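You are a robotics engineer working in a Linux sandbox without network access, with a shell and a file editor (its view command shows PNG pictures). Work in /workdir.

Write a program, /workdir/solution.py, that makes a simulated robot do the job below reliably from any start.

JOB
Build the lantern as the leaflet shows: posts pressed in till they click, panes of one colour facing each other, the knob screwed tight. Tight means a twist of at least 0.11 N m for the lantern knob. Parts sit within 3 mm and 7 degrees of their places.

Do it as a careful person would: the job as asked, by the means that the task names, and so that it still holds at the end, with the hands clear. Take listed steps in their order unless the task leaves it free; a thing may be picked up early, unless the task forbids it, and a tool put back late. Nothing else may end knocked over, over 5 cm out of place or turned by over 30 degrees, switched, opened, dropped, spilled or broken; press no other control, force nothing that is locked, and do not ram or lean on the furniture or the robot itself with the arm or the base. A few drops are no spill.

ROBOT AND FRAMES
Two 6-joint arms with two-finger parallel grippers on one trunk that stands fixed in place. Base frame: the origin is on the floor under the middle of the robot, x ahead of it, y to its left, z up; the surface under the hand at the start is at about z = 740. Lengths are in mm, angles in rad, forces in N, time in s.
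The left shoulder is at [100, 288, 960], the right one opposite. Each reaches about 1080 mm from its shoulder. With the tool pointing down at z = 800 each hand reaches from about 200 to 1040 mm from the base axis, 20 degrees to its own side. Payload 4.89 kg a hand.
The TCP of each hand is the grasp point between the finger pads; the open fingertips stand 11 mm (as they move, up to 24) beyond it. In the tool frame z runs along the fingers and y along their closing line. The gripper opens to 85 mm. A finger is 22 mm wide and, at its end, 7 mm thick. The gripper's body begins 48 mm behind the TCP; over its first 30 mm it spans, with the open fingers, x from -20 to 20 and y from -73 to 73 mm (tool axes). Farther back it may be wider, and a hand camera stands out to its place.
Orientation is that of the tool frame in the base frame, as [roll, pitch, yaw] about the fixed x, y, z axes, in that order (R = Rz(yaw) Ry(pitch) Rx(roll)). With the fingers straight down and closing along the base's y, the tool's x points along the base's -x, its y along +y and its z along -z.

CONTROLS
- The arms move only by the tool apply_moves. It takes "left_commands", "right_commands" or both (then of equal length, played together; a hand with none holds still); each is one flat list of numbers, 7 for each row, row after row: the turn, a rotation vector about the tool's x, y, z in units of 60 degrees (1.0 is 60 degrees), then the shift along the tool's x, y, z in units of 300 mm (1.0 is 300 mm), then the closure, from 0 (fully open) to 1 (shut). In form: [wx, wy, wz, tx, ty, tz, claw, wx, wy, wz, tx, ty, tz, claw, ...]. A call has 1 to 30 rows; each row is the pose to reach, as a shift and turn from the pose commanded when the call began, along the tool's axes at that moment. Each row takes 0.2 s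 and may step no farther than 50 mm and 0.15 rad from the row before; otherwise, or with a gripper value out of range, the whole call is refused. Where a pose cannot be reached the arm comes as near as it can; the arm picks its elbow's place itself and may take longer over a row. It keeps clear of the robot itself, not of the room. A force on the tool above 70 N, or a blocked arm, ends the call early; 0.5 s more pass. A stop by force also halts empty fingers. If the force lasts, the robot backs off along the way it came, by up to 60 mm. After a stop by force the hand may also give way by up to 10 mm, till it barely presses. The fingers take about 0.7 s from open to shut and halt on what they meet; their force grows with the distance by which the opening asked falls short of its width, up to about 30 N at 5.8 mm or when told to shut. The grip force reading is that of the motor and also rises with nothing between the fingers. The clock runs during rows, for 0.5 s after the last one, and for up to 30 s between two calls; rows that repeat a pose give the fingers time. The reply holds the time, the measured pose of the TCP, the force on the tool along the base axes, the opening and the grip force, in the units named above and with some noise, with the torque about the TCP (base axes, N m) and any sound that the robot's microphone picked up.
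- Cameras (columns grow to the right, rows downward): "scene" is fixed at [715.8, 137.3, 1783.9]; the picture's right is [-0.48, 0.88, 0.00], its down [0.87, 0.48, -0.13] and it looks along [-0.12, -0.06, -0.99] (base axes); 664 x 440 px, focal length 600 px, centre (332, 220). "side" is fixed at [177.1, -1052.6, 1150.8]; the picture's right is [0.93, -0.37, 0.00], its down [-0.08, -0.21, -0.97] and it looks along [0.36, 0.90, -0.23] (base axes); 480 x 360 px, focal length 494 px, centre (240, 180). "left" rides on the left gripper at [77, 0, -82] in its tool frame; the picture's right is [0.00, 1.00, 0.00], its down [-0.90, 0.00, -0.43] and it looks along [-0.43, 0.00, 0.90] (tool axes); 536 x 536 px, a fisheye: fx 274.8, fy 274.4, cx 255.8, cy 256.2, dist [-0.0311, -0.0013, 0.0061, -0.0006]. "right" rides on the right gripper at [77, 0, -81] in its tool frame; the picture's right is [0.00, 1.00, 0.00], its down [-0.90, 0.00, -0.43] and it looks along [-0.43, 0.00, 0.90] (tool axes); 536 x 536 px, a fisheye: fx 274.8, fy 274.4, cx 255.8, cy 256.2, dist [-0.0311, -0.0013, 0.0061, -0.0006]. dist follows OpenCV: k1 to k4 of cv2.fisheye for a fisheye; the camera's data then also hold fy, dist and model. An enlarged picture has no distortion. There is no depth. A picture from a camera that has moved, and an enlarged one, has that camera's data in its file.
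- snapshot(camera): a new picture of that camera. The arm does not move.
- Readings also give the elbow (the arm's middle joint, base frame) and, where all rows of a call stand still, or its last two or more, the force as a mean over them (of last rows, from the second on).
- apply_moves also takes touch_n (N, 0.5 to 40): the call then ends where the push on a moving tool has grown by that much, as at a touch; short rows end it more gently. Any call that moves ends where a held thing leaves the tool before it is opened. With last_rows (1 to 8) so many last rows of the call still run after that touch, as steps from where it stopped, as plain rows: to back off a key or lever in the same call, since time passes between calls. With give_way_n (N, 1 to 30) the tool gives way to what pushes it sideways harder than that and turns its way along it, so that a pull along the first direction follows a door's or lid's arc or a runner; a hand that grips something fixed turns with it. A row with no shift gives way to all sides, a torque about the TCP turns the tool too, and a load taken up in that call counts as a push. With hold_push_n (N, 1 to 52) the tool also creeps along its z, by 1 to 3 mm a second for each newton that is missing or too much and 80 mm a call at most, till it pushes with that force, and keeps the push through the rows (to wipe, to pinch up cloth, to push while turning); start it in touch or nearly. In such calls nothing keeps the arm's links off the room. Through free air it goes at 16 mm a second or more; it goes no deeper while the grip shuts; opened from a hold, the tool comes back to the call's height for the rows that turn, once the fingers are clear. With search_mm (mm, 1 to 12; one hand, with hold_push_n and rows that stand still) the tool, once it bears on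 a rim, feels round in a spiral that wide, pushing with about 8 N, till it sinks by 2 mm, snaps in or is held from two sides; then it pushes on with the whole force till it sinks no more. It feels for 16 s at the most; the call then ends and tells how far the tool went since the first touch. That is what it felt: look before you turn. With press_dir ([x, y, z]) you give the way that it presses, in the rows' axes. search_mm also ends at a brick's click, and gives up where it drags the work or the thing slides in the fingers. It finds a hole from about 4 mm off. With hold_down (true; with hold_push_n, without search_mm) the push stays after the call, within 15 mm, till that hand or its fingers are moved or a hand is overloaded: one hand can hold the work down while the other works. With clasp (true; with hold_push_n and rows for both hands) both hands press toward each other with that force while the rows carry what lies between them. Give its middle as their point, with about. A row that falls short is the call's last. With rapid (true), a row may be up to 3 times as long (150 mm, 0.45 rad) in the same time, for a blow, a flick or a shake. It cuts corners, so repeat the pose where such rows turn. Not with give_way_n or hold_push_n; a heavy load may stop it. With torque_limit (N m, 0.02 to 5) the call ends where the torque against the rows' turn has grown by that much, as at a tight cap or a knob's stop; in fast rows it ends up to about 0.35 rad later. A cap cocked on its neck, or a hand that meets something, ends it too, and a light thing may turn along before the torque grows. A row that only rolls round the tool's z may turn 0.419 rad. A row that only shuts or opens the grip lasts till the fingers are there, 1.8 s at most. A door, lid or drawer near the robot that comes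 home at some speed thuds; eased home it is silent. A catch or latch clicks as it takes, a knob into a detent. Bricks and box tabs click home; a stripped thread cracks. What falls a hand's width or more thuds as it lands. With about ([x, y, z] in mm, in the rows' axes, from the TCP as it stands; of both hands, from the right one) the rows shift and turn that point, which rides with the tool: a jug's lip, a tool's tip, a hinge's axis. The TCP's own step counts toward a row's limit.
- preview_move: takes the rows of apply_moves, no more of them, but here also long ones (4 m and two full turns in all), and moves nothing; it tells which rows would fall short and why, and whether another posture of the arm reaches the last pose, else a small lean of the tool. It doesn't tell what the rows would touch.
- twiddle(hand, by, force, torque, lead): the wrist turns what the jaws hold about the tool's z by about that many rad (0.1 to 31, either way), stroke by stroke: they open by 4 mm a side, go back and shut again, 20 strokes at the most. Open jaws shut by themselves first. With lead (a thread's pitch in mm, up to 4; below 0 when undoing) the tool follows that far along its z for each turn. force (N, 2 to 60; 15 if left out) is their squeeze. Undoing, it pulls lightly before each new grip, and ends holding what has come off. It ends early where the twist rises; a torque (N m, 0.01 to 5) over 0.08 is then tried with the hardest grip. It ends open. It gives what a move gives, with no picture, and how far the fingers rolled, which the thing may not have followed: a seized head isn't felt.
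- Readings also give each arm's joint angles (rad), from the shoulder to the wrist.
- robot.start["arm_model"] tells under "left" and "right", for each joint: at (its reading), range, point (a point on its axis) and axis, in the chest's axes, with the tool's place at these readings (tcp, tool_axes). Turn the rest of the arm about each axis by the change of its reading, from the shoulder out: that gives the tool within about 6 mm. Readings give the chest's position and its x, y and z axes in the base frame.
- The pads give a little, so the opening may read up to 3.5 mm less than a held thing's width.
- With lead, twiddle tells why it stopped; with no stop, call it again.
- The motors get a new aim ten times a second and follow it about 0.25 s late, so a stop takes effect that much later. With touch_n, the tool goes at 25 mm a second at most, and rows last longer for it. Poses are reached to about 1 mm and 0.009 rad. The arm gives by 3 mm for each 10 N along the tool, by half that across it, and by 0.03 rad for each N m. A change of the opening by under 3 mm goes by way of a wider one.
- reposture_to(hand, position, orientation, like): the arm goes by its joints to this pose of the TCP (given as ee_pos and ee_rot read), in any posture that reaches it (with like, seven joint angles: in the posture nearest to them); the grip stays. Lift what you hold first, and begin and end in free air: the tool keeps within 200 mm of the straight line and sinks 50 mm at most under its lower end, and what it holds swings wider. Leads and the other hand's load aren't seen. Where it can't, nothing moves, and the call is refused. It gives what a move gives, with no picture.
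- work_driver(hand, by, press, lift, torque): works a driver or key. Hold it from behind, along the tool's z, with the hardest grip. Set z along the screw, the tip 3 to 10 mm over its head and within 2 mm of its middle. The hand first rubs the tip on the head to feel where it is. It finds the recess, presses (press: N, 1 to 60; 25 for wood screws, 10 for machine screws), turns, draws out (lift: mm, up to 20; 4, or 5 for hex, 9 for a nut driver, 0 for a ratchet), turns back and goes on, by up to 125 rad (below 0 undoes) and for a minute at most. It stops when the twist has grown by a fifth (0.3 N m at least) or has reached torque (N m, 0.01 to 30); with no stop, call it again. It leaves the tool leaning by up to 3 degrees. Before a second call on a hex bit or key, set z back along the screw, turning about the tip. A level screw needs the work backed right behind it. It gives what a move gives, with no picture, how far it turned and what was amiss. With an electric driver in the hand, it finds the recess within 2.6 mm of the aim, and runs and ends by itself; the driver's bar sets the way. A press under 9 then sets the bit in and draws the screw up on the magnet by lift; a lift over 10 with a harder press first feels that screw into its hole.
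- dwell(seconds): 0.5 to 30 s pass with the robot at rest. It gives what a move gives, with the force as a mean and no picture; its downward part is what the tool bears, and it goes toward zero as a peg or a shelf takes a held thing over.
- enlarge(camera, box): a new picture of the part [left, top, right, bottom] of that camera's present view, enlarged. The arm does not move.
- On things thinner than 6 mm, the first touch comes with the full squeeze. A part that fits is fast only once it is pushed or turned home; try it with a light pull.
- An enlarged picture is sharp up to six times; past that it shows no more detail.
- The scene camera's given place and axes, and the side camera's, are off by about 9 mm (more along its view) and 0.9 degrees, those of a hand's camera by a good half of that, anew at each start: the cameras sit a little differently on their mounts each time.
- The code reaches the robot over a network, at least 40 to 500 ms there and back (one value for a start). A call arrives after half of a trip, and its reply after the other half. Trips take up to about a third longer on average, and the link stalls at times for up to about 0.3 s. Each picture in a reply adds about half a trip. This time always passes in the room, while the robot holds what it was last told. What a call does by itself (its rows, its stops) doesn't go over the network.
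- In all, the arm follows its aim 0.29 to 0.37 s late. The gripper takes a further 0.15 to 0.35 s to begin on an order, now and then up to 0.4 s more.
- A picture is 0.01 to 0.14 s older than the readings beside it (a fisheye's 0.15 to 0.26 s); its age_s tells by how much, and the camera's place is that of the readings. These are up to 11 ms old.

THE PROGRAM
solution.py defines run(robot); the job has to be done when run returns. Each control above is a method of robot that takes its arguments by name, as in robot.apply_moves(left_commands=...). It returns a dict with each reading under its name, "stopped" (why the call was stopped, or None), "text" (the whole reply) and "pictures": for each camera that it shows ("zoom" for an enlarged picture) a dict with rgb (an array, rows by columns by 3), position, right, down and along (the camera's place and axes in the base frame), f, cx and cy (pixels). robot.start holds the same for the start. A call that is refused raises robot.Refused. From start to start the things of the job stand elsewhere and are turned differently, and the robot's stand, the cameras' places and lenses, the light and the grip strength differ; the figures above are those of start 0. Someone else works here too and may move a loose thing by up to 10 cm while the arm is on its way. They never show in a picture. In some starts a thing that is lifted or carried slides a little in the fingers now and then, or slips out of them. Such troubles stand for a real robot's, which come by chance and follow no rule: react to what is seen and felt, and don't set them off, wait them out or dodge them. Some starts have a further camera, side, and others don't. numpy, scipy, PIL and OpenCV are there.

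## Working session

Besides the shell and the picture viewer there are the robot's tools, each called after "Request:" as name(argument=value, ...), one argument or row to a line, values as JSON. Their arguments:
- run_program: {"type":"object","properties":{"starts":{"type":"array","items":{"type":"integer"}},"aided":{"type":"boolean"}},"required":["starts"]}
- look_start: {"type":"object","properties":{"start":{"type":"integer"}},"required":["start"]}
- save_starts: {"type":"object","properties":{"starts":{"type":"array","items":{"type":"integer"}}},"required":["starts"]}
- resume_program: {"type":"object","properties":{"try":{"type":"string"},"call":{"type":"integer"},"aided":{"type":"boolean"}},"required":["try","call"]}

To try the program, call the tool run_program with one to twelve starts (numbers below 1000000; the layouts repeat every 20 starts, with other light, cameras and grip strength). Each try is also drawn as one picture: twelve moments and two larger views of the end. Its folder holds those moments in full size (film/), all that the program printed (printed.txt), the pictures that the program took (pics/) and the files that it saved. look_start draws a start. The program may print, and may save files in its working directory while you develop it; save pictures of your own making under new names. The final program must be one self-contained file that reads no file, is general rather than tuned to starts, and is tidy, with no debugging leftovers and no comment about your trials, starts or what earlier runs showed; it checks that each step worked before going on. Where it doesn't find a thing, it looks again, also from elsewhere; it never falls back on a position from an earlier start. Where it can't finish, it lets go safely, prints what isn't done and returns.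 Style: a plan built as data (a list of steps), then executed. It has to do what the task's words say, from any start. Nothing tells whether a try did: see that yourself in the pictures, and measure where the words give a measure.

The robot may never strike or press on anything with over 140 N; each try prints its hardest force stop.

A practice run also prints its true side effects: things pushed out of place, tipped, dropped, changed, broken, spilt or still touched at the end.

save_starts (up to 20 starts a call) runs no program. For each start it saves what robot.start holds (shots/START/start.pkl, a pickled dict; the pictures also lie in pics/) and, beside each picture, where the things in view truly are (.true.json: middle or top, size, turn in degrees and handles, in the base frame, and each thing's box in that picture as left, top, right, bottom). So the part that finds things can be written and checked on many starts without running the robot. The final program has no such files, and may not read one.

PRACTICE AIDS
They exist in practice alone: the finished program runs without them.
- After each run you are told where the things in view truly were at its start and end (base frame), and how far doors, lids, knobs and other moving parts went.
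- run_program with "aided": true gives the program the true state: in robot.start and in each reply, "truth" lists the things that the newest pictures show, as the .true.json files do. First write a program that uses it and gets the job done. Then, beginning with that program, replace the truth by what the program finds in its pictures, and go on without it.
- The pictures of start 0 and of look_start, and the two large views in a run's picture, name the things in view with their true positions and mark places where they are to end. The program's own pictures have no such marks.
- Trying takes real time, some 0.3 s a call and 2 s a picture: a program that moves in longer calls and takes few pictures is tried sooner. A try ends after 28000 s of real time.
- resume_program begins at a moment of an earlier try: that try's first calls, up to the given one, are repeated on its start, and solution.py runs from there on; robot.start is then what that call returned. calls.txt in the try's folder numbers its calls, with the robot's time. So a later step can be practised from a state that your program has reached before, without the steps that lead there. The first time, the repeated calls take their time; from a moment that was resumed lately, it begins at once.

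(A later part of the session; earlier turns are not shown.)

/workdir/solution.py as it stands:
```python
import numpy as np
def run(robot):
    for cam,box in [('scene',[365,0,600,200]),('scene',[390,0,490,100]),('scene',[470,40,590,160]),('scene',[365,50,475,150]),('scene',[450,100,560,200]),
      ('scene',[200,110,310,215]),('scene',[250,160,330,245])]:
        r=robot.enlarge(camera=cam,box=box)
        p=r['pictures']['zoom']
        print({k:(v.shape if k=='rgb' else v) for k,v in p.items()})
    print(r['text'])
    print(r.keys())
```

Request:
run_program(
  starts=[1],
  aided=true,
)

```text
start 1: the program ran to its end; ended at 5 s after 7 calls; force stops 0; side effects: none; picture: runs/002_start1/film.png
truly, at the start (base frame, mm): lantern base middle [598.0, 111.0, 755.0], turned 77.0 degrees; candle dish middle [741.0, 114.0, 748.0], turned 38.0 degrees; beeswax candle middle [466.0, 155.0, 769.0], turned -125.0 degrees; orange pane middle [545.0, 396.0, 794.0], turned -104.0 degrees; orange pane middle [634.0, 374.0, 794.0], turned -104.0 degrees; green pane middle [589.0, 385.0, 794.0], turned -104.0 degrees; green pane middle [679.0, 363.0, 794.0], turned -104.0 degrees; lantern frame middle [751.0, -125.0, 746.0], turned 69.0 degrees; lantern hood middle [496.0, -81.0, 769.0], turned -120.0 degrees; lantern post middle [508.0, 257.0, 806.0], turned -99.0 degrees; lantern post middle [554.0, 250.0, 806.0], turned -99.0 degrees; lantern post middle [599.0, 242.0, 806.0], turned -99.0 degrees; lantern post middle [645.0, 235.0, 806.0], turned -99.0 degrees; lantern knob middle [486.0, -216.0, 754.0], turned -50.0 degrees; pane holder middle [612.0, 380.0, 752.0], turned -14.0 degrees; post holder middle [577.0, 246.0, 748.0],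 turned -9.0 degrees
truly, at the end (base frame, mm): lantern base middle [598.0, 111.0, 755.0], turned 77.0 degrees; candle dish middle [741.0, 114.0, 748.0], turned 38.0 degrees; beeswax candle middle [466.0, 155.0, 769.0], turned -125.0 degrees; orange pane middle [545.0, 396.0, 794.0], turned -104.0 degrees; orange pane middle [634.0, 374.0, 794.0], turned -104.0 degrees; green pane middle [589.0, 385.0, 794.0], turned -104.0 degrees; green pane middle [679.0, 363.0, 794.0], turned -104.0 degrees; lantern frame middle [751.0, -125.0, 746.0], turned 69.0 degrees; lantern hood middle [496.0, -81.0, 769.0], turned -120.0 degrees; lantern post middle [508.0, 257.0, 806.0], turned -99.0 degrees; lantern post middle [554.0, 250.0, 806.0], turned -99.0 degrees; lantern post middle [599.0, 242.0, 806.0], turned -99.0 degrees; lantern post middle [645.0, 235.0, 806.0], turned -99.0 degrees; lantern knob middle [486.0, -216.0, 754.0], turned -50.0 degrees; pane holder middle [612.0, 380.0, 752.0], turned -14.0 degrees; post holder middle [577.0, 246.0, 748.0], turned -9.0 degrees
{'position': array([ 277.8,   -2.9, 2095.6]), 'right': array([ 0.4828, -0.8757,  0.    ]), 'down': array([-0.845 , -0.4658, -0.2627]), 'along': array([ 0.2301,  0.1268, -0.9649]), 'f': 1329.8, 'cx': 0.9, 'cy': 484.0, 'age_s': 0.112, 'rgb': (440, 664, 3)}
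{'position': array([ 277.8,   -2.9, 2095.6]), 'right': array([ 0.4828, -0.8757,  0.    ]), 'down': array([-0.845 , -0.4658, -0.2627]), 'along': array([ 0.2301,  0.1268, -0.9649]), 'f': 2659.6, 'cx': -143.2, 'cy': 968.0, 'age_s': 0.127, 'rgb': (440, 664, 3)}
{'position': array([ 277.8,   -2.9, 2095.6]), 'right': array([ 0.4828, -0.8757,  0.    ]), 'down': array([-0.845 , -0.4658, -0.2627]), 'along': array([ 0.2301,  0.1268, -0.9649]), 'f': 2216.3, 'cx': -394.0, 'cy': 660.0, 'age_s': 0.065, 'rgb': (440, 664, 3)}
{'position': array([ 277.8,   -2.9, 2095.6]), 'right': array([ 0.4828, -0.8757,  0.    ]), 'down': array([-0.845 , -0.4658, -0.2627]), 'along': array([ 0.2301,  0.1268, -0.9649]), 'f': 2659.6, 'cx': -55.2, 'cy': 748.0, 'age_s': 0.107, 'rgb': (440, 664, 3)}
{'position': array([ 277.8,   -2.9, 2095.6]), 'right': array([ 0.4828, -0.8757,  0.    ]), 'down': array([-0.845 , -0.4658, -0.2627]), 'along': array([ 0.2301,  0.1268, -0.9649]), 'f': 2659.6, 'cx': -429.2, 'cy': 528.0, 'age_s': 0.072, 'rgb': (440, 664, 3)}
{'position': array([ 277.8,   -2.9, 2095.6]), 'right': array([ 0.4828, -0.8757,  0.    ]), 'down': array([-0.845 , -0.4658, -0.2627]), 'along': array([ 0.2301,  0.1268, -0.9649]), 'f': 2532.9, 'cx': 654.7, 'cy': 461.0, 'age_s': 0.103, 'rgb': (440, 664, 3)}
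{'position': array([ 277.8,   -2.9, 2095.6]), 'right': array([ 0.4828, -0.8757,  0.    ]), 'down': array([-0.845 , -0.4658, -0.2627]), 'along': array([ 0.2301,  0.1268, -0.9649]), 'f': 3128.9, 'cx': 549.4, 'cy': 310.6, 'age_s': 0.088, 'rgb': (440, 664, 3)}
5.18 times; it has an f, cx and cy of its own
dict_keys(['stopped', 'text', '5.18 times; it has an f, cx and cy of its own', 'truth', 'pictures'])
```

```bash
cd /workdir; ls -R runs/002_start1; cat runs/002_start1/calls.txt; cat > w/cat.py <<'E'
import sys, cv2, numpy as np
out=sys.argv[1]; n=int(sys.argv[2]); fs=sys.argv[3:]
ims=[cv2.imread(f) for f in fs]
h=max(i.shape[0] for i in ims); w=max(i.shape[1] for i in ims)
o=[]
for f,i in zip(fs,ims):
    c=np.zeros((h,w,3),np.uint8); c[:i.shape[0],:i.shape[1]]=i
    cv2.putText(c,f.split('/')[-1][:-4],(4,14),0,0.5,(0,0,255),1); o.append(c)
while len(o)%n: o.append(o[0]*0)
cv2.imwrite(out,np.vstack([np.hstack(o[k:k+n]) for k in range(0,len(o),n)]))
E
python3 w/cat.py w/a.png 2 runs/002_start1/pics/00[1-6]_zoom.png
```

```text
runs/002_start1:
calls.txt
film
film.png
pics
printed.txt
solution.py

runs/002_start1/film:
00_0s.png
01_0s.png
02_0s.png
03_0s.png
04_0s.png
05_0s.png
06_5s.png
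07_5s.png
08_5s.png
09_5s.png
10_5s.png
11_5s.png

runs/002_start1/pics:
000_left.json
000_left.png
000_right.json
000_right.png
000_scene.json
000_scene.png
000_side.json
000_side.png
001_zoom.json
001_zoom.png
002_zoom.json
002_zoom.png
003_zoom.json
003_zoom.png
004_zoom.json
004_zoom.png
005_zoom.json
005_zoom.png
006_zoom.json
006_zoom.png
007_zoom.json
007_zoom.png
1 0.3 s enlarge
2 0.9 s enlarge
3 1.6 s enlarge
4 2.3 s enlarge
5 2.9 s enlarge
6 3.5 s enlarge
7 4.2 s enlarge
```

View /workdir/w/a.png

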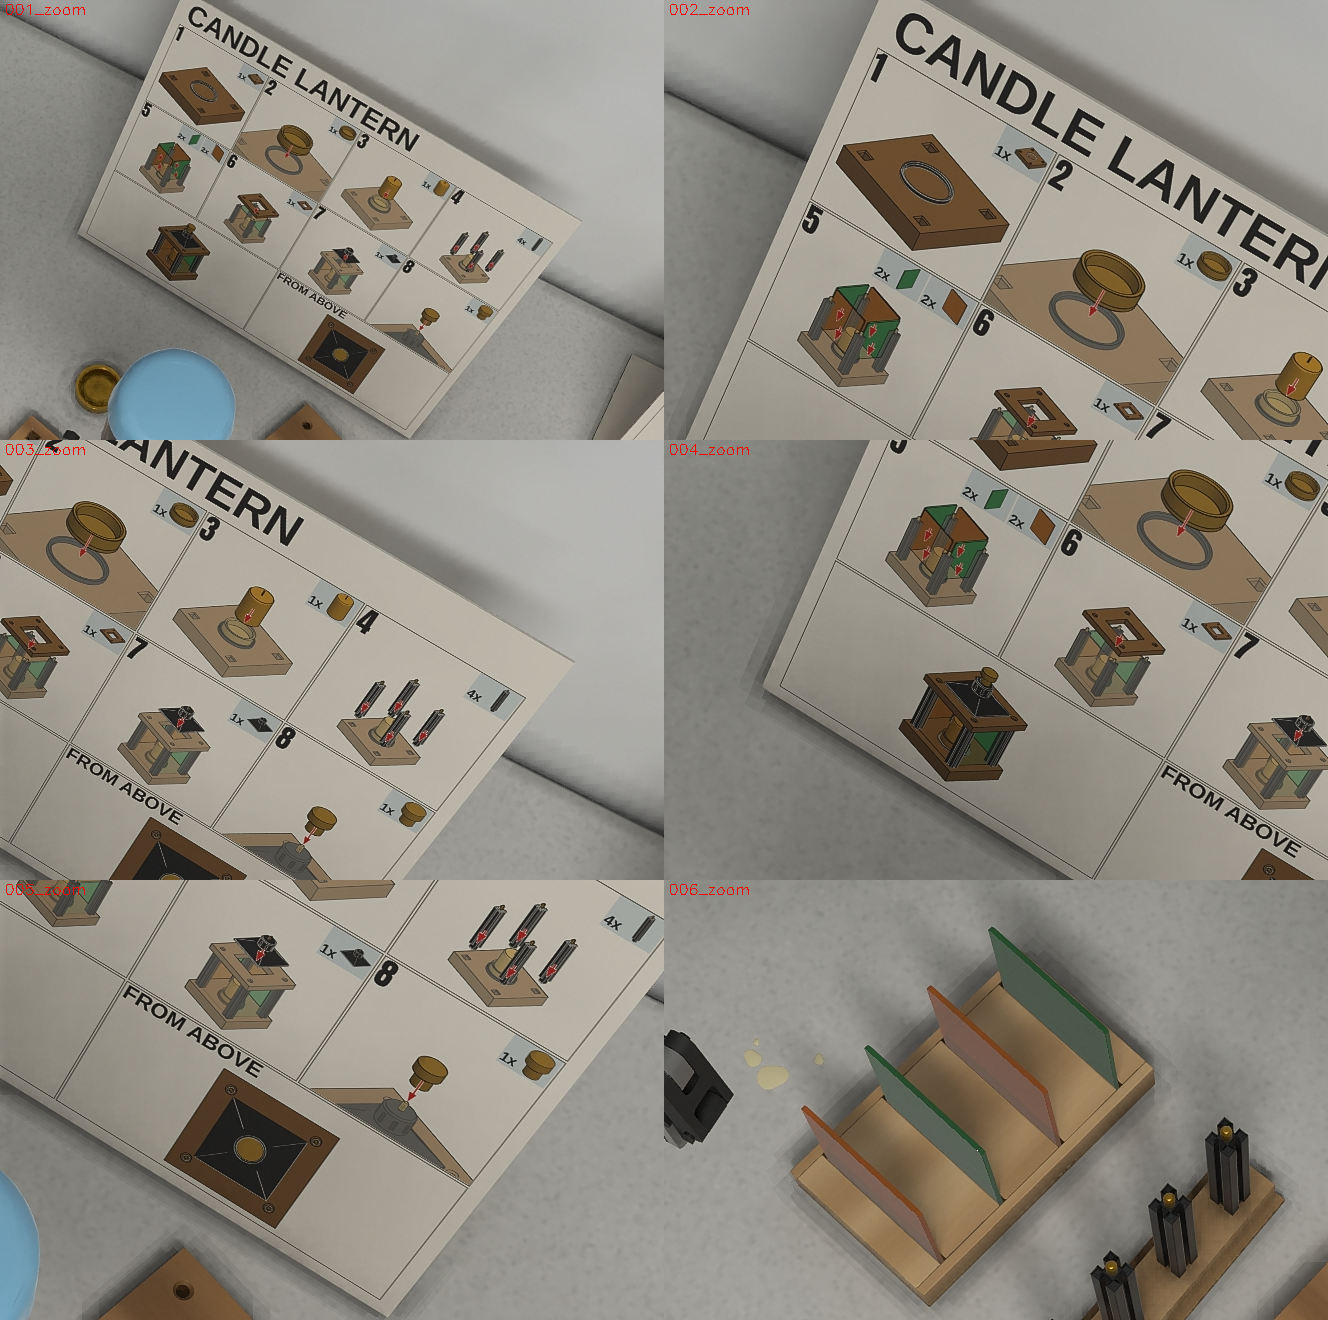

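```bash
cd /workdir; cat > w/explib.py <<'E'
import numpy as np, time, pickle
from scipy.spatial.transform import Rotation as Rot
DOWN=np.diag([-1.,1,-1])
def rz(a): return Rot.from_rotvec([0,0,a]).as_matrix()
def ry(a): return Rot.from_rotvec([0,a,0]).as_matrix()
def rx(a): return Rot.from_rotvec([a,0,0]).as_matrix()
def down(yaw): return rz(yaw)@DOWN
class Arm:
    def __init__(s,robot,hand):
        s.r=robot; s.h=hand; s.claw=0.; s.last=robot.start; s.upd(robot.start)
    def upd(s,r):
        s.last=r
        s.p=np.array(r[s.h+'_ee_pos'],float); s.R=Rot.from_euler('xyz',r[s.h+'_ee_rot']).as_matrix()
        s.w=r[s.h+'_gripper_width']; s.f=np.array(r[s.h+'_wrist_force']); s.tq=np.array(r[s.h+'_ft_torque']); s.g=r[s.h+'_finger_force']
        return r
    def call(s,rows,**k):
        return s.upd(s.r.apply_moves(**{s.h+'_commands':[float(x) for r in rows for x in r]},**k))
    def move(s,p,R=None,step=40,claw=None,hold=0,**k):
        if claw is not None: s.claw=claw
        R=s.R if R is None else R
        d=s.R.T@(np.array(p,float)-s.p); w=Rot.from_matrix(s.R.T@R).as_rotvec()
        n=int(max(1,np.ceil(np.linalg.norm(d)/step),np.ceil(np.linalg.norm(w)/0.14)))
        if n+hold>30:
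            s.move(s.p+(np.array(p)-s.p)/2,s.R@Rot.from_rotvec(w/2).as_matrix(),step,**k)
            return s.move(p,R,step,hold=hold,**k)
        rows=[[*(w*i/n/(np.pi/3)),*(d*i/n/300),s.claw] for i in range(1,n+1)]
        rows+=[rows[-1]]*hold
        return s.call(rows,**k)
    def grip(s,claw):
        s.claw=claw
        return s.call([[0,0,0,0,0,0,claw]])
    def st(s,tag=''):
        e=Rot.from_matrix(s.R@DOWN.T).as_rotvec()
        print(tag,'t',s.last['t'],'p',s.p.round(1),'rot',np.degrees(e).round(2),'w',s.w,'g',s.g,'F',s.f,'T',s.tq,'stop',s.last['stopped'])
def truth(r):
    return r['truth']['things'] if isinstance(r['truth'],dict) else r['truth']
E
cat w/explib.py > solution.py; cat >> solution.py <<'E'
def run(robot):
    print(robot.start['truth'])
    T=truth(robot.start)
    A=Arm(robot,'right')
    def look(p,h,yaw=0,tilt=0,box=None):
        # camera axis through p at distance h
        R=rz(yaw)@ry(tilt)@DOWN
        cp=np.array([77,0,-81.]); ax=np.array([-0.43,0,0.903])
        ax=ry(0.25)@ax
        tcp=np.array(p)-R@(cp+ax*h)
        t0=time.time()
        A.move([A.p[0],A.p[1],max(A.p[2],930)])
        A.move([tcp[0],tcp[1],max(tcp[2],930)],R)
        r=A.move(tcp,R,hold=1); print('want',tcp.round(1)); A.st(); print(list(r['pictures']),time.time()-t0)
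        b=box or 90
        z=robot.enlarge(camera='right',box=[256-b,187-b,256+b,187+b])
        return r
    g=lambda n:[np.array(t['centre']) for t in T if t['name']==n]
    r=look(g('lantern base')[0],230,box=110); print(r['text'])
    look(g('lantern frame')[0],230,box=110)
    look(g('lantern hood')[0],200)
    look(g('lantern knob')[0],160,box=50)
    look(g('candle dish')[0],170,box=60)
    look(g('beeswax candle')[0],190,box=60)
    look(g('lantern post')[0]+[0,0,50],140,box=60)
E
```

```text
(no output)
```

Request:
run_program(
  starts=[0],
  aided=true,
)

```text
start 0: the program ran to its end; ended at 32 s after 28 calls; force stops 0; side effects: none; picture: runs/003_start0/film.png
truly, at the start (base frame, mm): lantern base middle [663.0, 15.0, 755.0], turned -5.0 degrees; candle dish middle [485.0, 212.0, 748.0], turned -102.0 degrees; beeswax candle middle [478.0, 70.0, 769.0], turned -143.0 degrees; orange pane middle [602.0, 303.0, 794.0], turned -77.0 degrees; orange pane middle [691.0, 324.0, 794.0], turned -77.0 degrees; green pane middle [646.0, 314.0, 794.0], turned -77.0 degrees; green pane middle [736.0, 335.0, 794.0], turned -77.0 degrees; lantern frame middle [648.0, -160.0, 746.0], turned -25.0 degrees; lantern hood middle [482.0, -75.0, 769.0], turned 62.0 degrees; lantern post middle [612.0, 152.0, 806.0], turned -82.0 degrees; lantern post middle [658.0, 158.0, 806.0], turned -82.0 degrees; lantern post middle [703.0, 165.0, 806.0], turned -82.0 degrees; lantern post middle [749.0, 171.0, 806.0], turned -82.0 degrees; lantern knob middle [731.0, -291.0, 754.0], turned 136.0 degrees; pane holder middle [669.0, 319.0, 752.0], turned 13.0 degrees; post holder middle [680.0, 162.0, 748.0], turned 8.0 degrees
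truly, at the end (base frame, mm): lantern base middle [663.0, 15.0, 755.0], turned -5.0 degrees; candle dish middle [485.0, 212.0, 748.0], turned -102.0 degrees; beeswax candle middle [478.0, 70.0, 769.0], turned -143.0 degrees; orange pane middle [602.0, 303.0, 794.0], turned -77.0 degrees; orange pane middle [691.0, 324.0, 794.0], turned -77.0 degrees; green pane middle [646.0, 314.0, 794.0], turned -77.0 degrees; green pane middle [736.0, 335.0, 794.0], turned -77.0 degrees; lantern frame middle [648.0, -160.0, 746.0], turned -25.0 degrees; lantern hood middle [482.0, -75.0, 769.0], turned 62.0 degrees; lantern post middle [612.0, 152.0, 806.0], turned -82.0 degrees; lantern post middle [658.0, 158.0, 806.0], turned -82.0 degrees; lantern post middle [703.0, 165.0, 806.0], turned -82.0 degrees; lantern post middle [749.0, 171.0, 806.0], turned -82.0 degrees; lantern knob middle [731.0, -291.0, 754.0], turned 136.0 degrees; post holder middle [680.0, 162.0, 748.0], turned 8.0 degrees; pane holder middle [669.0, 319.0, 752.0], turned 13.0 degrees
, 866.0]}, {'name': 'lantern post', 'centre': [749.0, 171.0, 806.0], 'size': [16.0, 16.0, 119.0], 'yaw': -82.0, 'tilt': 0, 'foot_top_z': [747.0, 866.0]}, {'name': 'lantern knob', 'centre': [731.0, -291.0, 754.0], 'size': [27.0, 27.0, 28.0], 'yaw': 136.0, 'tilt': 0, 'foot_top_z': [740.0, 768.0]}, {'name': 'pane holder', 'centre': [669.0, 319.0, 752.0], 'size': [180.0, 104.0, 25.0], 'yaw': 13.0, 'tilt': 0, 'foot_top_z': [740.0, 765.0]}, {'name': 'post holder', 'centre': [680.0, 162.0, 748.0], 'size': [180.0, 44.0, 17.0], 'yaw': 8.0, 'tilt': 0, 'foot_top_z': [740.0, 757.0]}]
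want [695.6  15.  899.7]
 t 4.2 p [696.3  14.4 900.2] rot [ 0.02 -0.   -0.03] w 85.1 g 0.0 F [-0.6 -0.1  0.8] T [ 0.   -0.02  0.  ] stop None
[] 2.7180068492889404
t: 4.2
left_ee_pos: [643.9, 457.0, 1004.7]
left_ee_rot: [3.141, 0.0, -3.142]
left_wrist_force: [-0.6, 0.2, 0.2]
left_ft_torque: [-0.01, 0.02, 0.0]
left_gripper_width: 85.4
left_finger_force: 0.0
left_joint angles: [-0.295, 0.234, 0.0, 1.665, 1.901, 1.571, -0.295]
left_elbow: [157.5, 441.4, 1372.3]
right_ee_pos: [696.3, 14.4, 900.2]
right_ee_rot: [-3.142, 0.0, 3.141]
right_wrist_force: [-0.6, -0.1, 0.8]
right_ft_torque: [0.0, -0.02, 0.0]
right_gripper_width: 85.1
right_finger_force: 0.0
right_joint angles: [0.424, 0.747, 0.0, 1.162, 1.908, 1.571, 0.424]
right_elbow: [319.0, -292.8, 1271.1]
right joints allow a turn about the tool's z of: [2.618, -3.491]
chest position: [-0.1, -0.1, 960.0]
chest axes: [[1.0, 0.0, 0.0], [0.0, 1.0, 0.0], [0.0, 0.0, 1.0]]
want [ 680.6 -160.   890.7]
 t 8.2 p [ 680.5 -160.2  890.8] rot [-0.03 -0.    0.03] w 85.1 g 0.1 F [-0.3  0.1  0. ] T [-0.04  0.    0.  ] stop None
[] 2.799502372741699
want [520.4 -75.  884.3]
 t 12.0 p [519.4 -75.  885.6] rot [-0.09  0.11 -0.02] w 85.1 g 0.0 F [-0.1  0.1 -0.6] T [-0.01  0.02  0.02] stop None
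[] 2.6169471740722656
want [ 777.1 -291.   830. ]
 t 17.1 p [ 777.3 -292.4  831.7] rot [-0.09  0.11 -0.02] w 85.1 g 0.0 F [ 0.1  0.4 -0.1] T [ 0.    0.02 -0.02] stop None
[] 3.141749382019043
want [529.2 212.  833.8]
 t 23.6 p [529.5 211.1 834. ] rot [ 0.38 -0.   -0.03] w 85.1 g 0.1 F [-0.3 -0.1  0.4] T [-0.02  0.04  0.  ] stop None
[] 4.315983533859253
want [518.3  70.  874.4]
 t 27.7 p [520.   71.7 874.7] rot [-0.09  0.17  0.03] w 85.1 g 0.0 F [-0.1 -0.1 -0.4] T [-0.01  0.05  0.03] stop None
[] 2.157721519470215
want [661.9 152.  912.4]
 t 31.6 p [661.4 153.  913. ] rot [ 0.02 -0.11  0.02] w 85.1 g 0.0 F [-0.1 -1.4 -0.4] T [ 0.01 -0.01  0.06] stop None
[] 1.932997703552246
```

```bash
cd /workdir; ls runs/003_start0/pics; cat runs/003_start0/pics/004*json; python3 w/cat.py w/a.png 3 runs/003_start0/pics/*_zoom.png
```

```text
000_left.json
000_left.png
000_right.json
000_right.png
000_scene.json
000_scene.png
000_side.json
000_side.png
004_zoom.json
004_zoom.png
009_zoom.json
009_zoom.png
014_zoom.json
014_zoom.png
019_zoom.json
019_zoom.png
024_zoom.json
024_zoom.png
029_zoom.json
029_zoom.png
033_zoom.json
033_zoom.png
{"position": [619.2, 14.9, 980.9], "right": [0.001, 1.0, -0.0013], "down": [0.9027, -0.0004, 0.4302], "along": [0.4302, -0.0016, -0.9027], "f": 518.3, "cx": 267.3, "cy": 445.2, "age_s": 0.159}
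```

View /workdir/w/a.png

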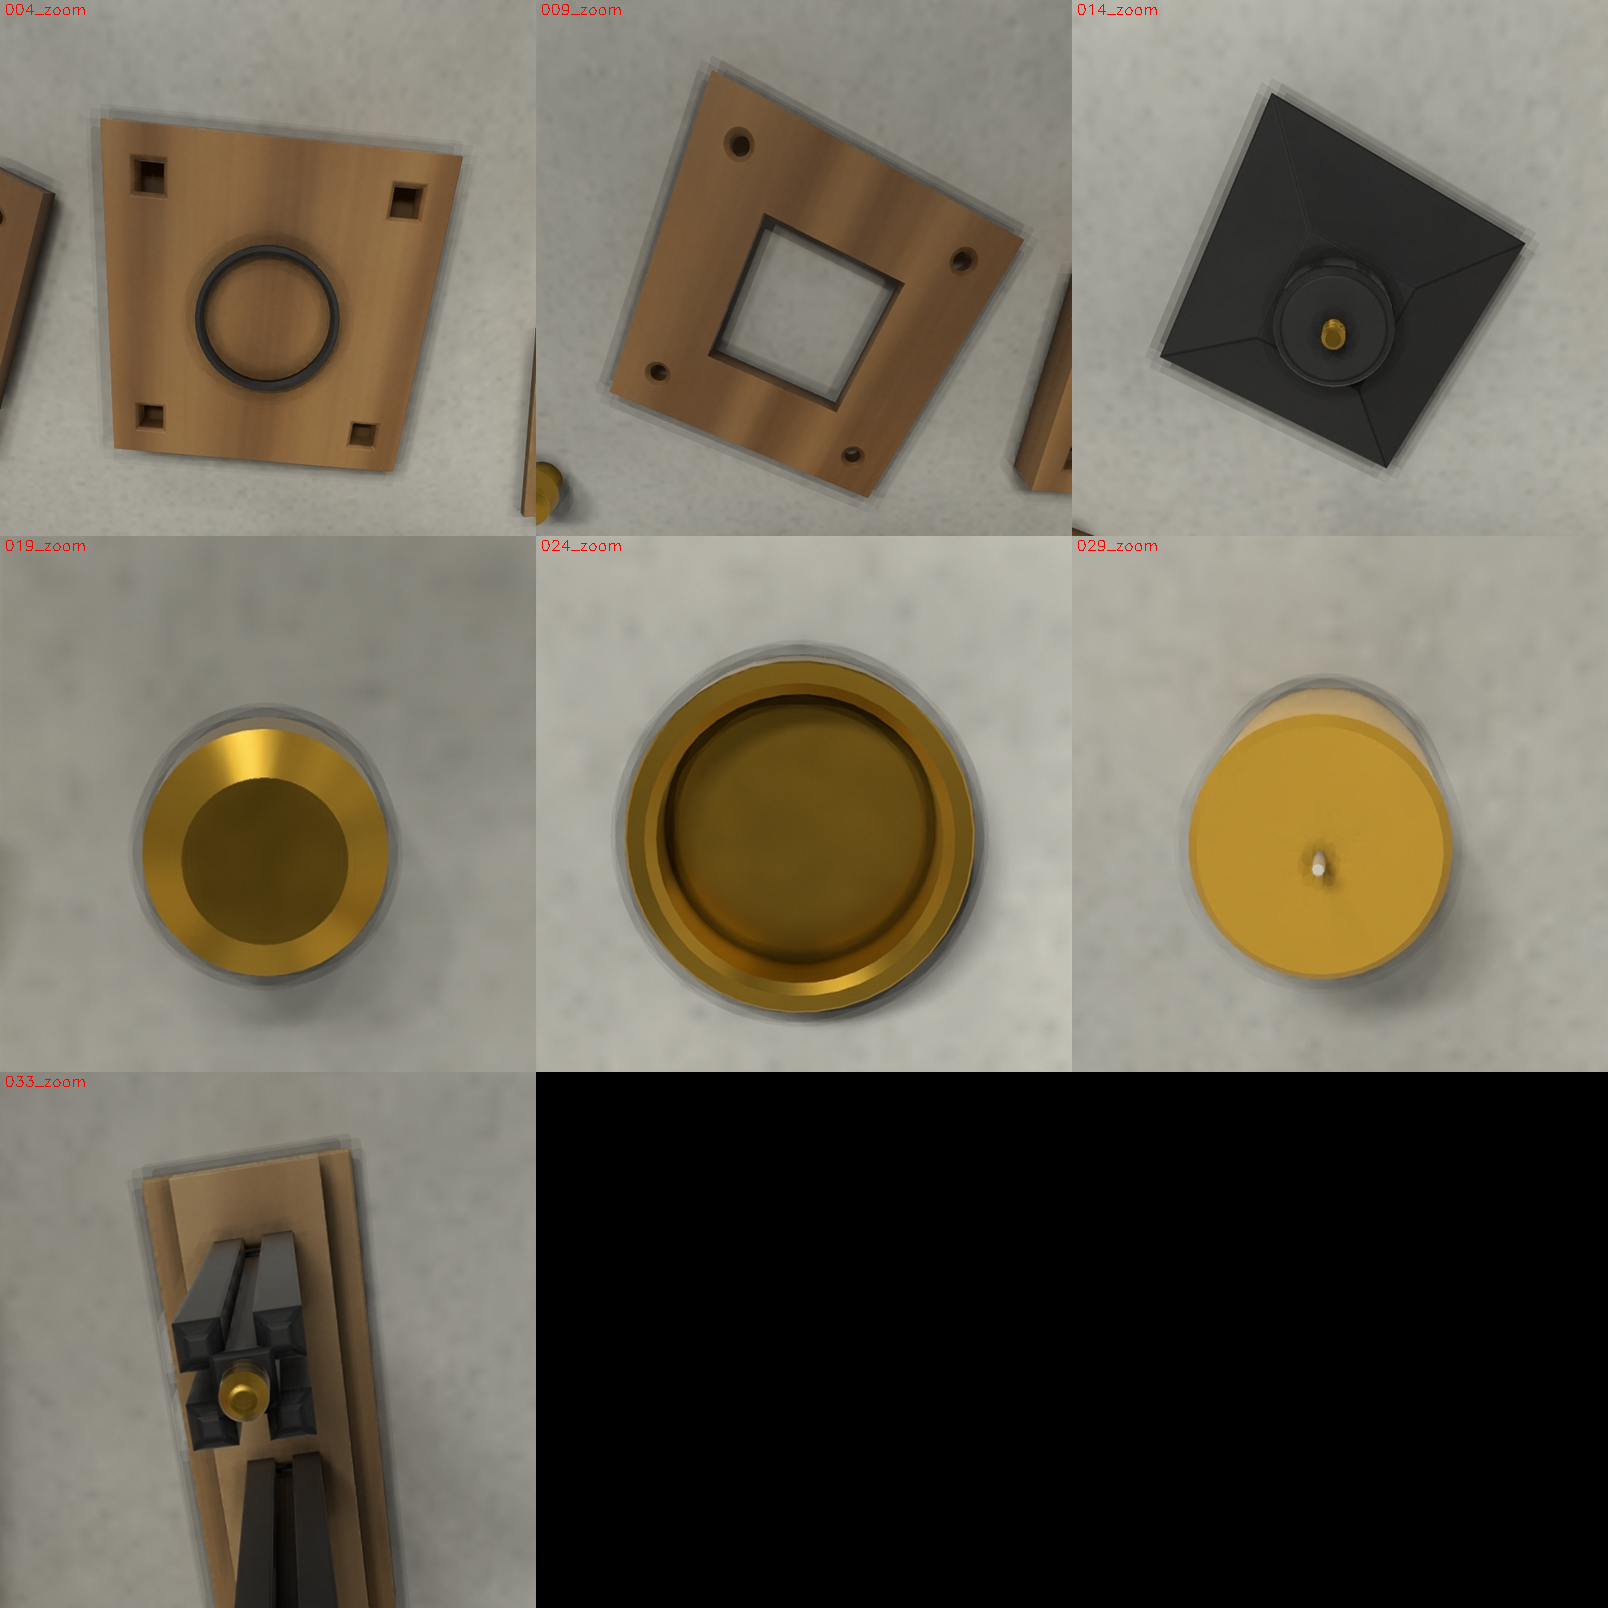

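```bash
cd /workdir; cat >> w/explib.py <<'E'
import cv2
def fproj(pic,P):
    d=np.atleast_2d(P)-pic['position']
    x,y,z=d@pic['right'],d@pic['down'],d@pic['along']
    r=np.hypot(x,y)+1e-9; th=np.arctan2(r,z); k=pic['dist']
    td=th*(1+k[0]*th**2+k[1]*th**4+k[2]*th**6+k[3]*th**8)
    return np.c_[pic['cx']+pic['f']*td*x/r,pic['cy']+pic['fy']*td*y/r]
def campic(A):
    s=A.r.start; p=dict(s['pictures'][A.h])
    R0=Rot.from_euler('xyz',s[A.h+'_ee_rot']).as_matrix(); p0=np.array(s[A.h+'_ee_pos'])
    M=A.R@R0.T
    p['position']=A.p+M@(p['position']-p0)
    for k in ('right','down','along'): p[k]=M@p[k]
    return p
def zoom(A,c,half):
    c=np.array(c,float)
    P=c+np.array([[i,j,k] for i in(-1,1) for j in(-1,1) for k in(-1,1)])*half
    uv=fproj(campic(A),P); lo=uv.min(0); hi=uv.max(0); m=(lo+hi)/2; b=max(hi-lo)/2
    box=[int(max(0,m[0]-b)),int(max(0,m[1]-b)),int(min(536,m[0]+b)),int(min(536,m[1]+b))]
    return A.r.enlarge(camera=A.h,box=box)['pictures']['zoom']
def aim(p,h,yaw=0,tilt=0,roll=0,off=0.25):
    R=rz(yaw)@ry(tilt)@rx(roll)@DOWN
    cp=np.array([77,0,-81.]); ax=ry(off)@np.array([-0.43,0,0.903])
    return np.array(p)-R@(cp+ax*h),R
E
cat w/explib.py > solution.py; cat >> solution.py <<'E'
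def run(robot):
    T=truth(robot.start)
    g=lambda n:[np.array(t['centre']) for t in T if t['name']==n]
    out=[]
    def shot(A,name,c,half,h,yaw,tilt=0,roll=0,off=0.25,twice=False):
        tcp,R=aim(c,h,yaw,tilt,roll,off)
        A.move(tcp,R,hold=1); A.st(name)
        for i in range(1+twice):
            z=zoom(A,c,np.array(half)); out.append((A.h,name,z,A.p,A.R))
    for hand in ('right','left'):
        A=Arm(robot,hand); p0=A.p.copy()
        b=g('lantern base')[0]+[0,0,10]; H=[78,78,5]
        shot(A,'base',b,H,260,0,twice=True)
        shot(A,'base',b,H,260,1.4)
        shot(A,'base',b,H,300,0,-0.35)
        shot(A,'base',b,H,260,-1.4,twice=True)
        shot(A,'base',b,H,300,-0.7,0,0.3)
        shot(A,'base',b,H,350,0.5,0.2,-0.2)
        out.append((A.h,'fish',robot.snapshot(camera=hand)['pictures'][hand],A.p,A.R))
        if hand=='right':
            for n,H,h in (('lantern frame',[85,85,7],260),('lantern hood',[55,55,30],230),('lantern knob',[18,18,16],230),('beeswax candle',[25,25,32],230)):
                c=g(n)[0]
                shot(A,n,c,H,h,0)
                shot(A,n,c,H,h+60,0,-0.6,0,0.1)
                if n=='lantern frame': shot(A,n,c,H,h+60,1.2,-0.6,0,0.1)
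            A.move([500,-350,1050],DOWN)
        else:
            for n,H,h in (('lantern post',[20,20,65],230),('orange pane',[20,50,55],230),('candle dish',[28,28,10],230)):
                c=g(n)[0]
                shot(A,n,c,H,h+20,0.15)
                shot(A,n,c,H,h+60,0.15,-0.6,0,0.1)
                if n=='lantern post':
                    shot(A,n,c+[0,0,52],[12,12,12],140,0.15,0,0,0.25)
                    shot(A,n,c+[0,0,52],[12,12,12],170,0.15,-0.6,0,0.1)
                    shot(A,n,c+[0,0,52],[12,12,12],170,-1.0,-0.6,0,0.1)
    pickle.dump(out,open('views.pkl','wb'))
E
```

```text
(no output)
```

Request:
run_program(
  starts=[0],
  aided=true,
)

```text
start 0: the program ran to its end; ended at 80 s after 67 calls; force stops 0; side effects: none; picture: runs/004_start0/film.png
truly, at the start (base frame, mm): lantern base middle [663.0, 15.0, 755.0], turned -5.0 degrees; candle dish middle [485.0, 212.0, 748.0], turned -102.0 degrees; beeswax candle middle [478.0, 70.0, 769.0], turned -143.0 degrees; orange pane middle [602.0, 303.0, 794.0], turned -77.0 degrees; orange pane middle [691.0, 324.0, 794.0], turned -77.0 degrees; green pane middle [646.0, 314.0, 794.0], turned -77.0 degrees; green pane middle [736.0, 335.0, 794.0], turned -77.0 degrees; lantern frame middle [648.0, -160.0, 746.0], turned -25.0 degrees; lantern hood middle [482.0, -75.0, 769.0], turned 62.0 degrees; lantern post middle [612.0, 152.0, 806.0], turned -82.0 degrees; lantern post middle [658.0, 158.0, 806.0], turned -82.0 degrees; lantern post middle [703.0, 165.0, 806.0], turned -82.0 degrees; lantern post middle [749.0, 171.0, 806.0], turned -82.0 degrees; lantern knob middle [731.0, -291.0, 754.0], turned 136.0 degrees; pane holder middle [669.0, 319.0, 752.0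], turned 13.0 degrees; post holder middle [680.0, 162.0, 748.0], turned 8.0 degrees
truly, at the end (base frame, mm): lantern base middle [663.0, 15.0, 755.0], turned -5.0 degrees; candle dish middle [485.0, 212.0, 748.0], turned -102.0 degrees; beeswax candle middle [478.0, 70.0, 769.0], turned -143.0 degrees; orange pane middle [602.0, 303.0, 794.0], turned -77.0 degrees; orange pane middle [691.0, 324.0, 794.0], turned -77.0 degrees; green pane middle [646.0, 314.0, 794.0], turned -77.0 degrees; green pane middle [736.0, 335.0, 794.0], turned -77.0 degrees; lantern frame middle [648.0, -160.0, 746.0], turned -25.0 degrees; lantern hood middle [482.0, -75.0, 769.0], turned 62.0 degrees; lantern post middle [612.0, 152.0, 806.0], turned -82.0 degrees; lantern post middle [658.0, 158.0, 806.0], turned -82.0 degrees; lantern post middle [703.0, 165.0, 806.0], turned -82.0 degrees; lantern post middle [749.0, 171.0, 806.0], turned -82.0 degrees; lantern knob middle [731.0, -291.0, 754.0], turned 136.0 degrees; carousel vane middle [538.0, -373.0, 763.0], turned 90.0 degrees; carousel vane middle [586.0, -373.0, 763.0], turned 90.0 degrees
 -0.2] T [0.01 0.02 0.03] stop None
lantern knob t 32.5 p [ 763.7 -291.   900.1] rot [-0.03 -0.    0.09] w 85.1 g 0.0 F [1.5 0.2 0.1] T [ 0.01  0.03 -0.02] stop None
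lantern knob t 34.4 p [ 605.1 -293.2  900.7] rot [ -0.14 -34.61   0.14] w 85.1 g 0.0 F [ 0.   0.6 -0.6] T [ 0.04 -0.01 -0.04] stop None
beeswax candle t 37.4 p [512.5  72.8 914.6] rot [-0.32  0.12 -0.21] w 85.1 g 0.0 F [ 0.1 -0.3 -1.1] T [ 0.01  0.   -0.01] stop None
beeswax candle t 39.3 p [350.7  68.4 914.4] rot [  0.42 -34.44  -0.05] w 85.1 g 0.0 F [-0.4  0.6 -0.5] T [-0.02 -0.02  0.02] stop None
base t 45.9 p [690.6  14.6 939.4] rot [ 0.03 -0.   -0.02] w 85.4 g 0.0 F [-0.6  0.3 -0.3] T [-0.01  0.04  0.02] stop None
base t 49.1 p [666.9  42.1 939.2] rot [-8.000e-02 -6.000e-02  8.008e+01] w 85.4 g 0.1 F [0.7 0.  0. ] T [-0.02  0.   -0.05] stop None
base t 52.3 p [608.3  14.  971.8] rot [ 2.000e-02 -2.011e+01 -8.000e-02] w 85.4 g 0.0 F [ 0.6 -0.2 -1.2] T [ 0.02 -0.06 -0.03] stop None
base t 55.5 p [667.4 -11.2 939. ] rot [ -0.2   -0.08 -79.9 ] w 85.4 g 0.1 F [ 0.1 -0.4  0.4] T [0.01 0.   0.02] stop None
base t 57.7 p [636.  -45.2 969.2] rot [ 16.73  -5.94 -39.91] w 85.4 g 0.1 F [ 0.2 -0.2 -0.1] T [-0.02 -0.01  0.  ] stop None
base t 60.7 p [ 691.2   89.5 1014.9] rot [-14.25   8.45  29.78] w 85.4 g 0.1 F [ 0.5 -0.6  0.1] T [ 0.03  0.   -0.01] stop None
lantern post t 62.5 p [639.7 157.  969.7] rot [ 0.04 -0.11  8.4 ] w 85.4 g 0.0 F [-0.5  0.4  0.8] T [-0.01  0.02  0.04] stop None
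lantern post t 64.5 p [487.2 134.  953.7] rot [  2.61 -34.37   8.17] w 85.4 g 0.1 F [-0.8  0.6 -0.2] T [-0.02  0.03  0.01] stop None
lantern post t 66.4 p [662.9 158.  914.3] rot [-0.1   0.11  8.91] w 85.4 g 0.1 F [-0.3  0.   0.3] T [-0.01  0.03  0.03] stop None
lantern post t 68.4 p [584.1 149.  933.7] rot [  2.68 -34.25   8.1 ] w 85.4 g 0.2 F [ 0.1 -0.9  0. ] T [0.03 0.03 0.  ] stop None
lantern post t 71.3 p [595.8 176.2 935.4] rot [-17.36 -31.72 -55.31] w 85.4 g 0.1 F [0.2 0.  0.2] T [ 0.01  0.01 -0.02] stop None
orange pane t 74.3 p [631.1 307.  958. ] rot [0.31 0.2  8.57] w 85.4 g 0.1 F [ 0.3  0.  -0.1] T [ 0.   -0.01 -0.01] stop None
orange pane t 76.2 p [477.6 284.  938.7] rot [  2.24 -34.57   8.4 ] w 85.4 g 0.1 F [0.5 0.1 0.1] T [-0.01  0.02 -0.01] stop None
candle dish t 78.2 p [513.2 216.8 913.6] rot [0.08 0.18 8.8 ] w 85.4 g 0.0 F [0.  0.1 0.3] T [ 0.03 -0.03 -0.02] stop None
candle dish t 80.1 p [361.1 194.1 894.7] rot [  2.85 -34.52   8.24] w 85.4 g 0.1 F [-0.6  1.   0.1] T [ 0.03 -0.02  0.03] stop None
```

```bash
cd /workdir; ls runs/004_start0/ ; F=(runs/004_start0/pics/*_zoom.png); echo ${#F[@]}; python3 w/cat.py w/a.png 3 ${F[@]:9:8} ${F[2]}; python3 w/cat.py w/b.png 3 ${F[@]:25:9}
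```

```text
calls.txt
film
film.png
pics
printed.txt
solution.py
views.pkl
34
```

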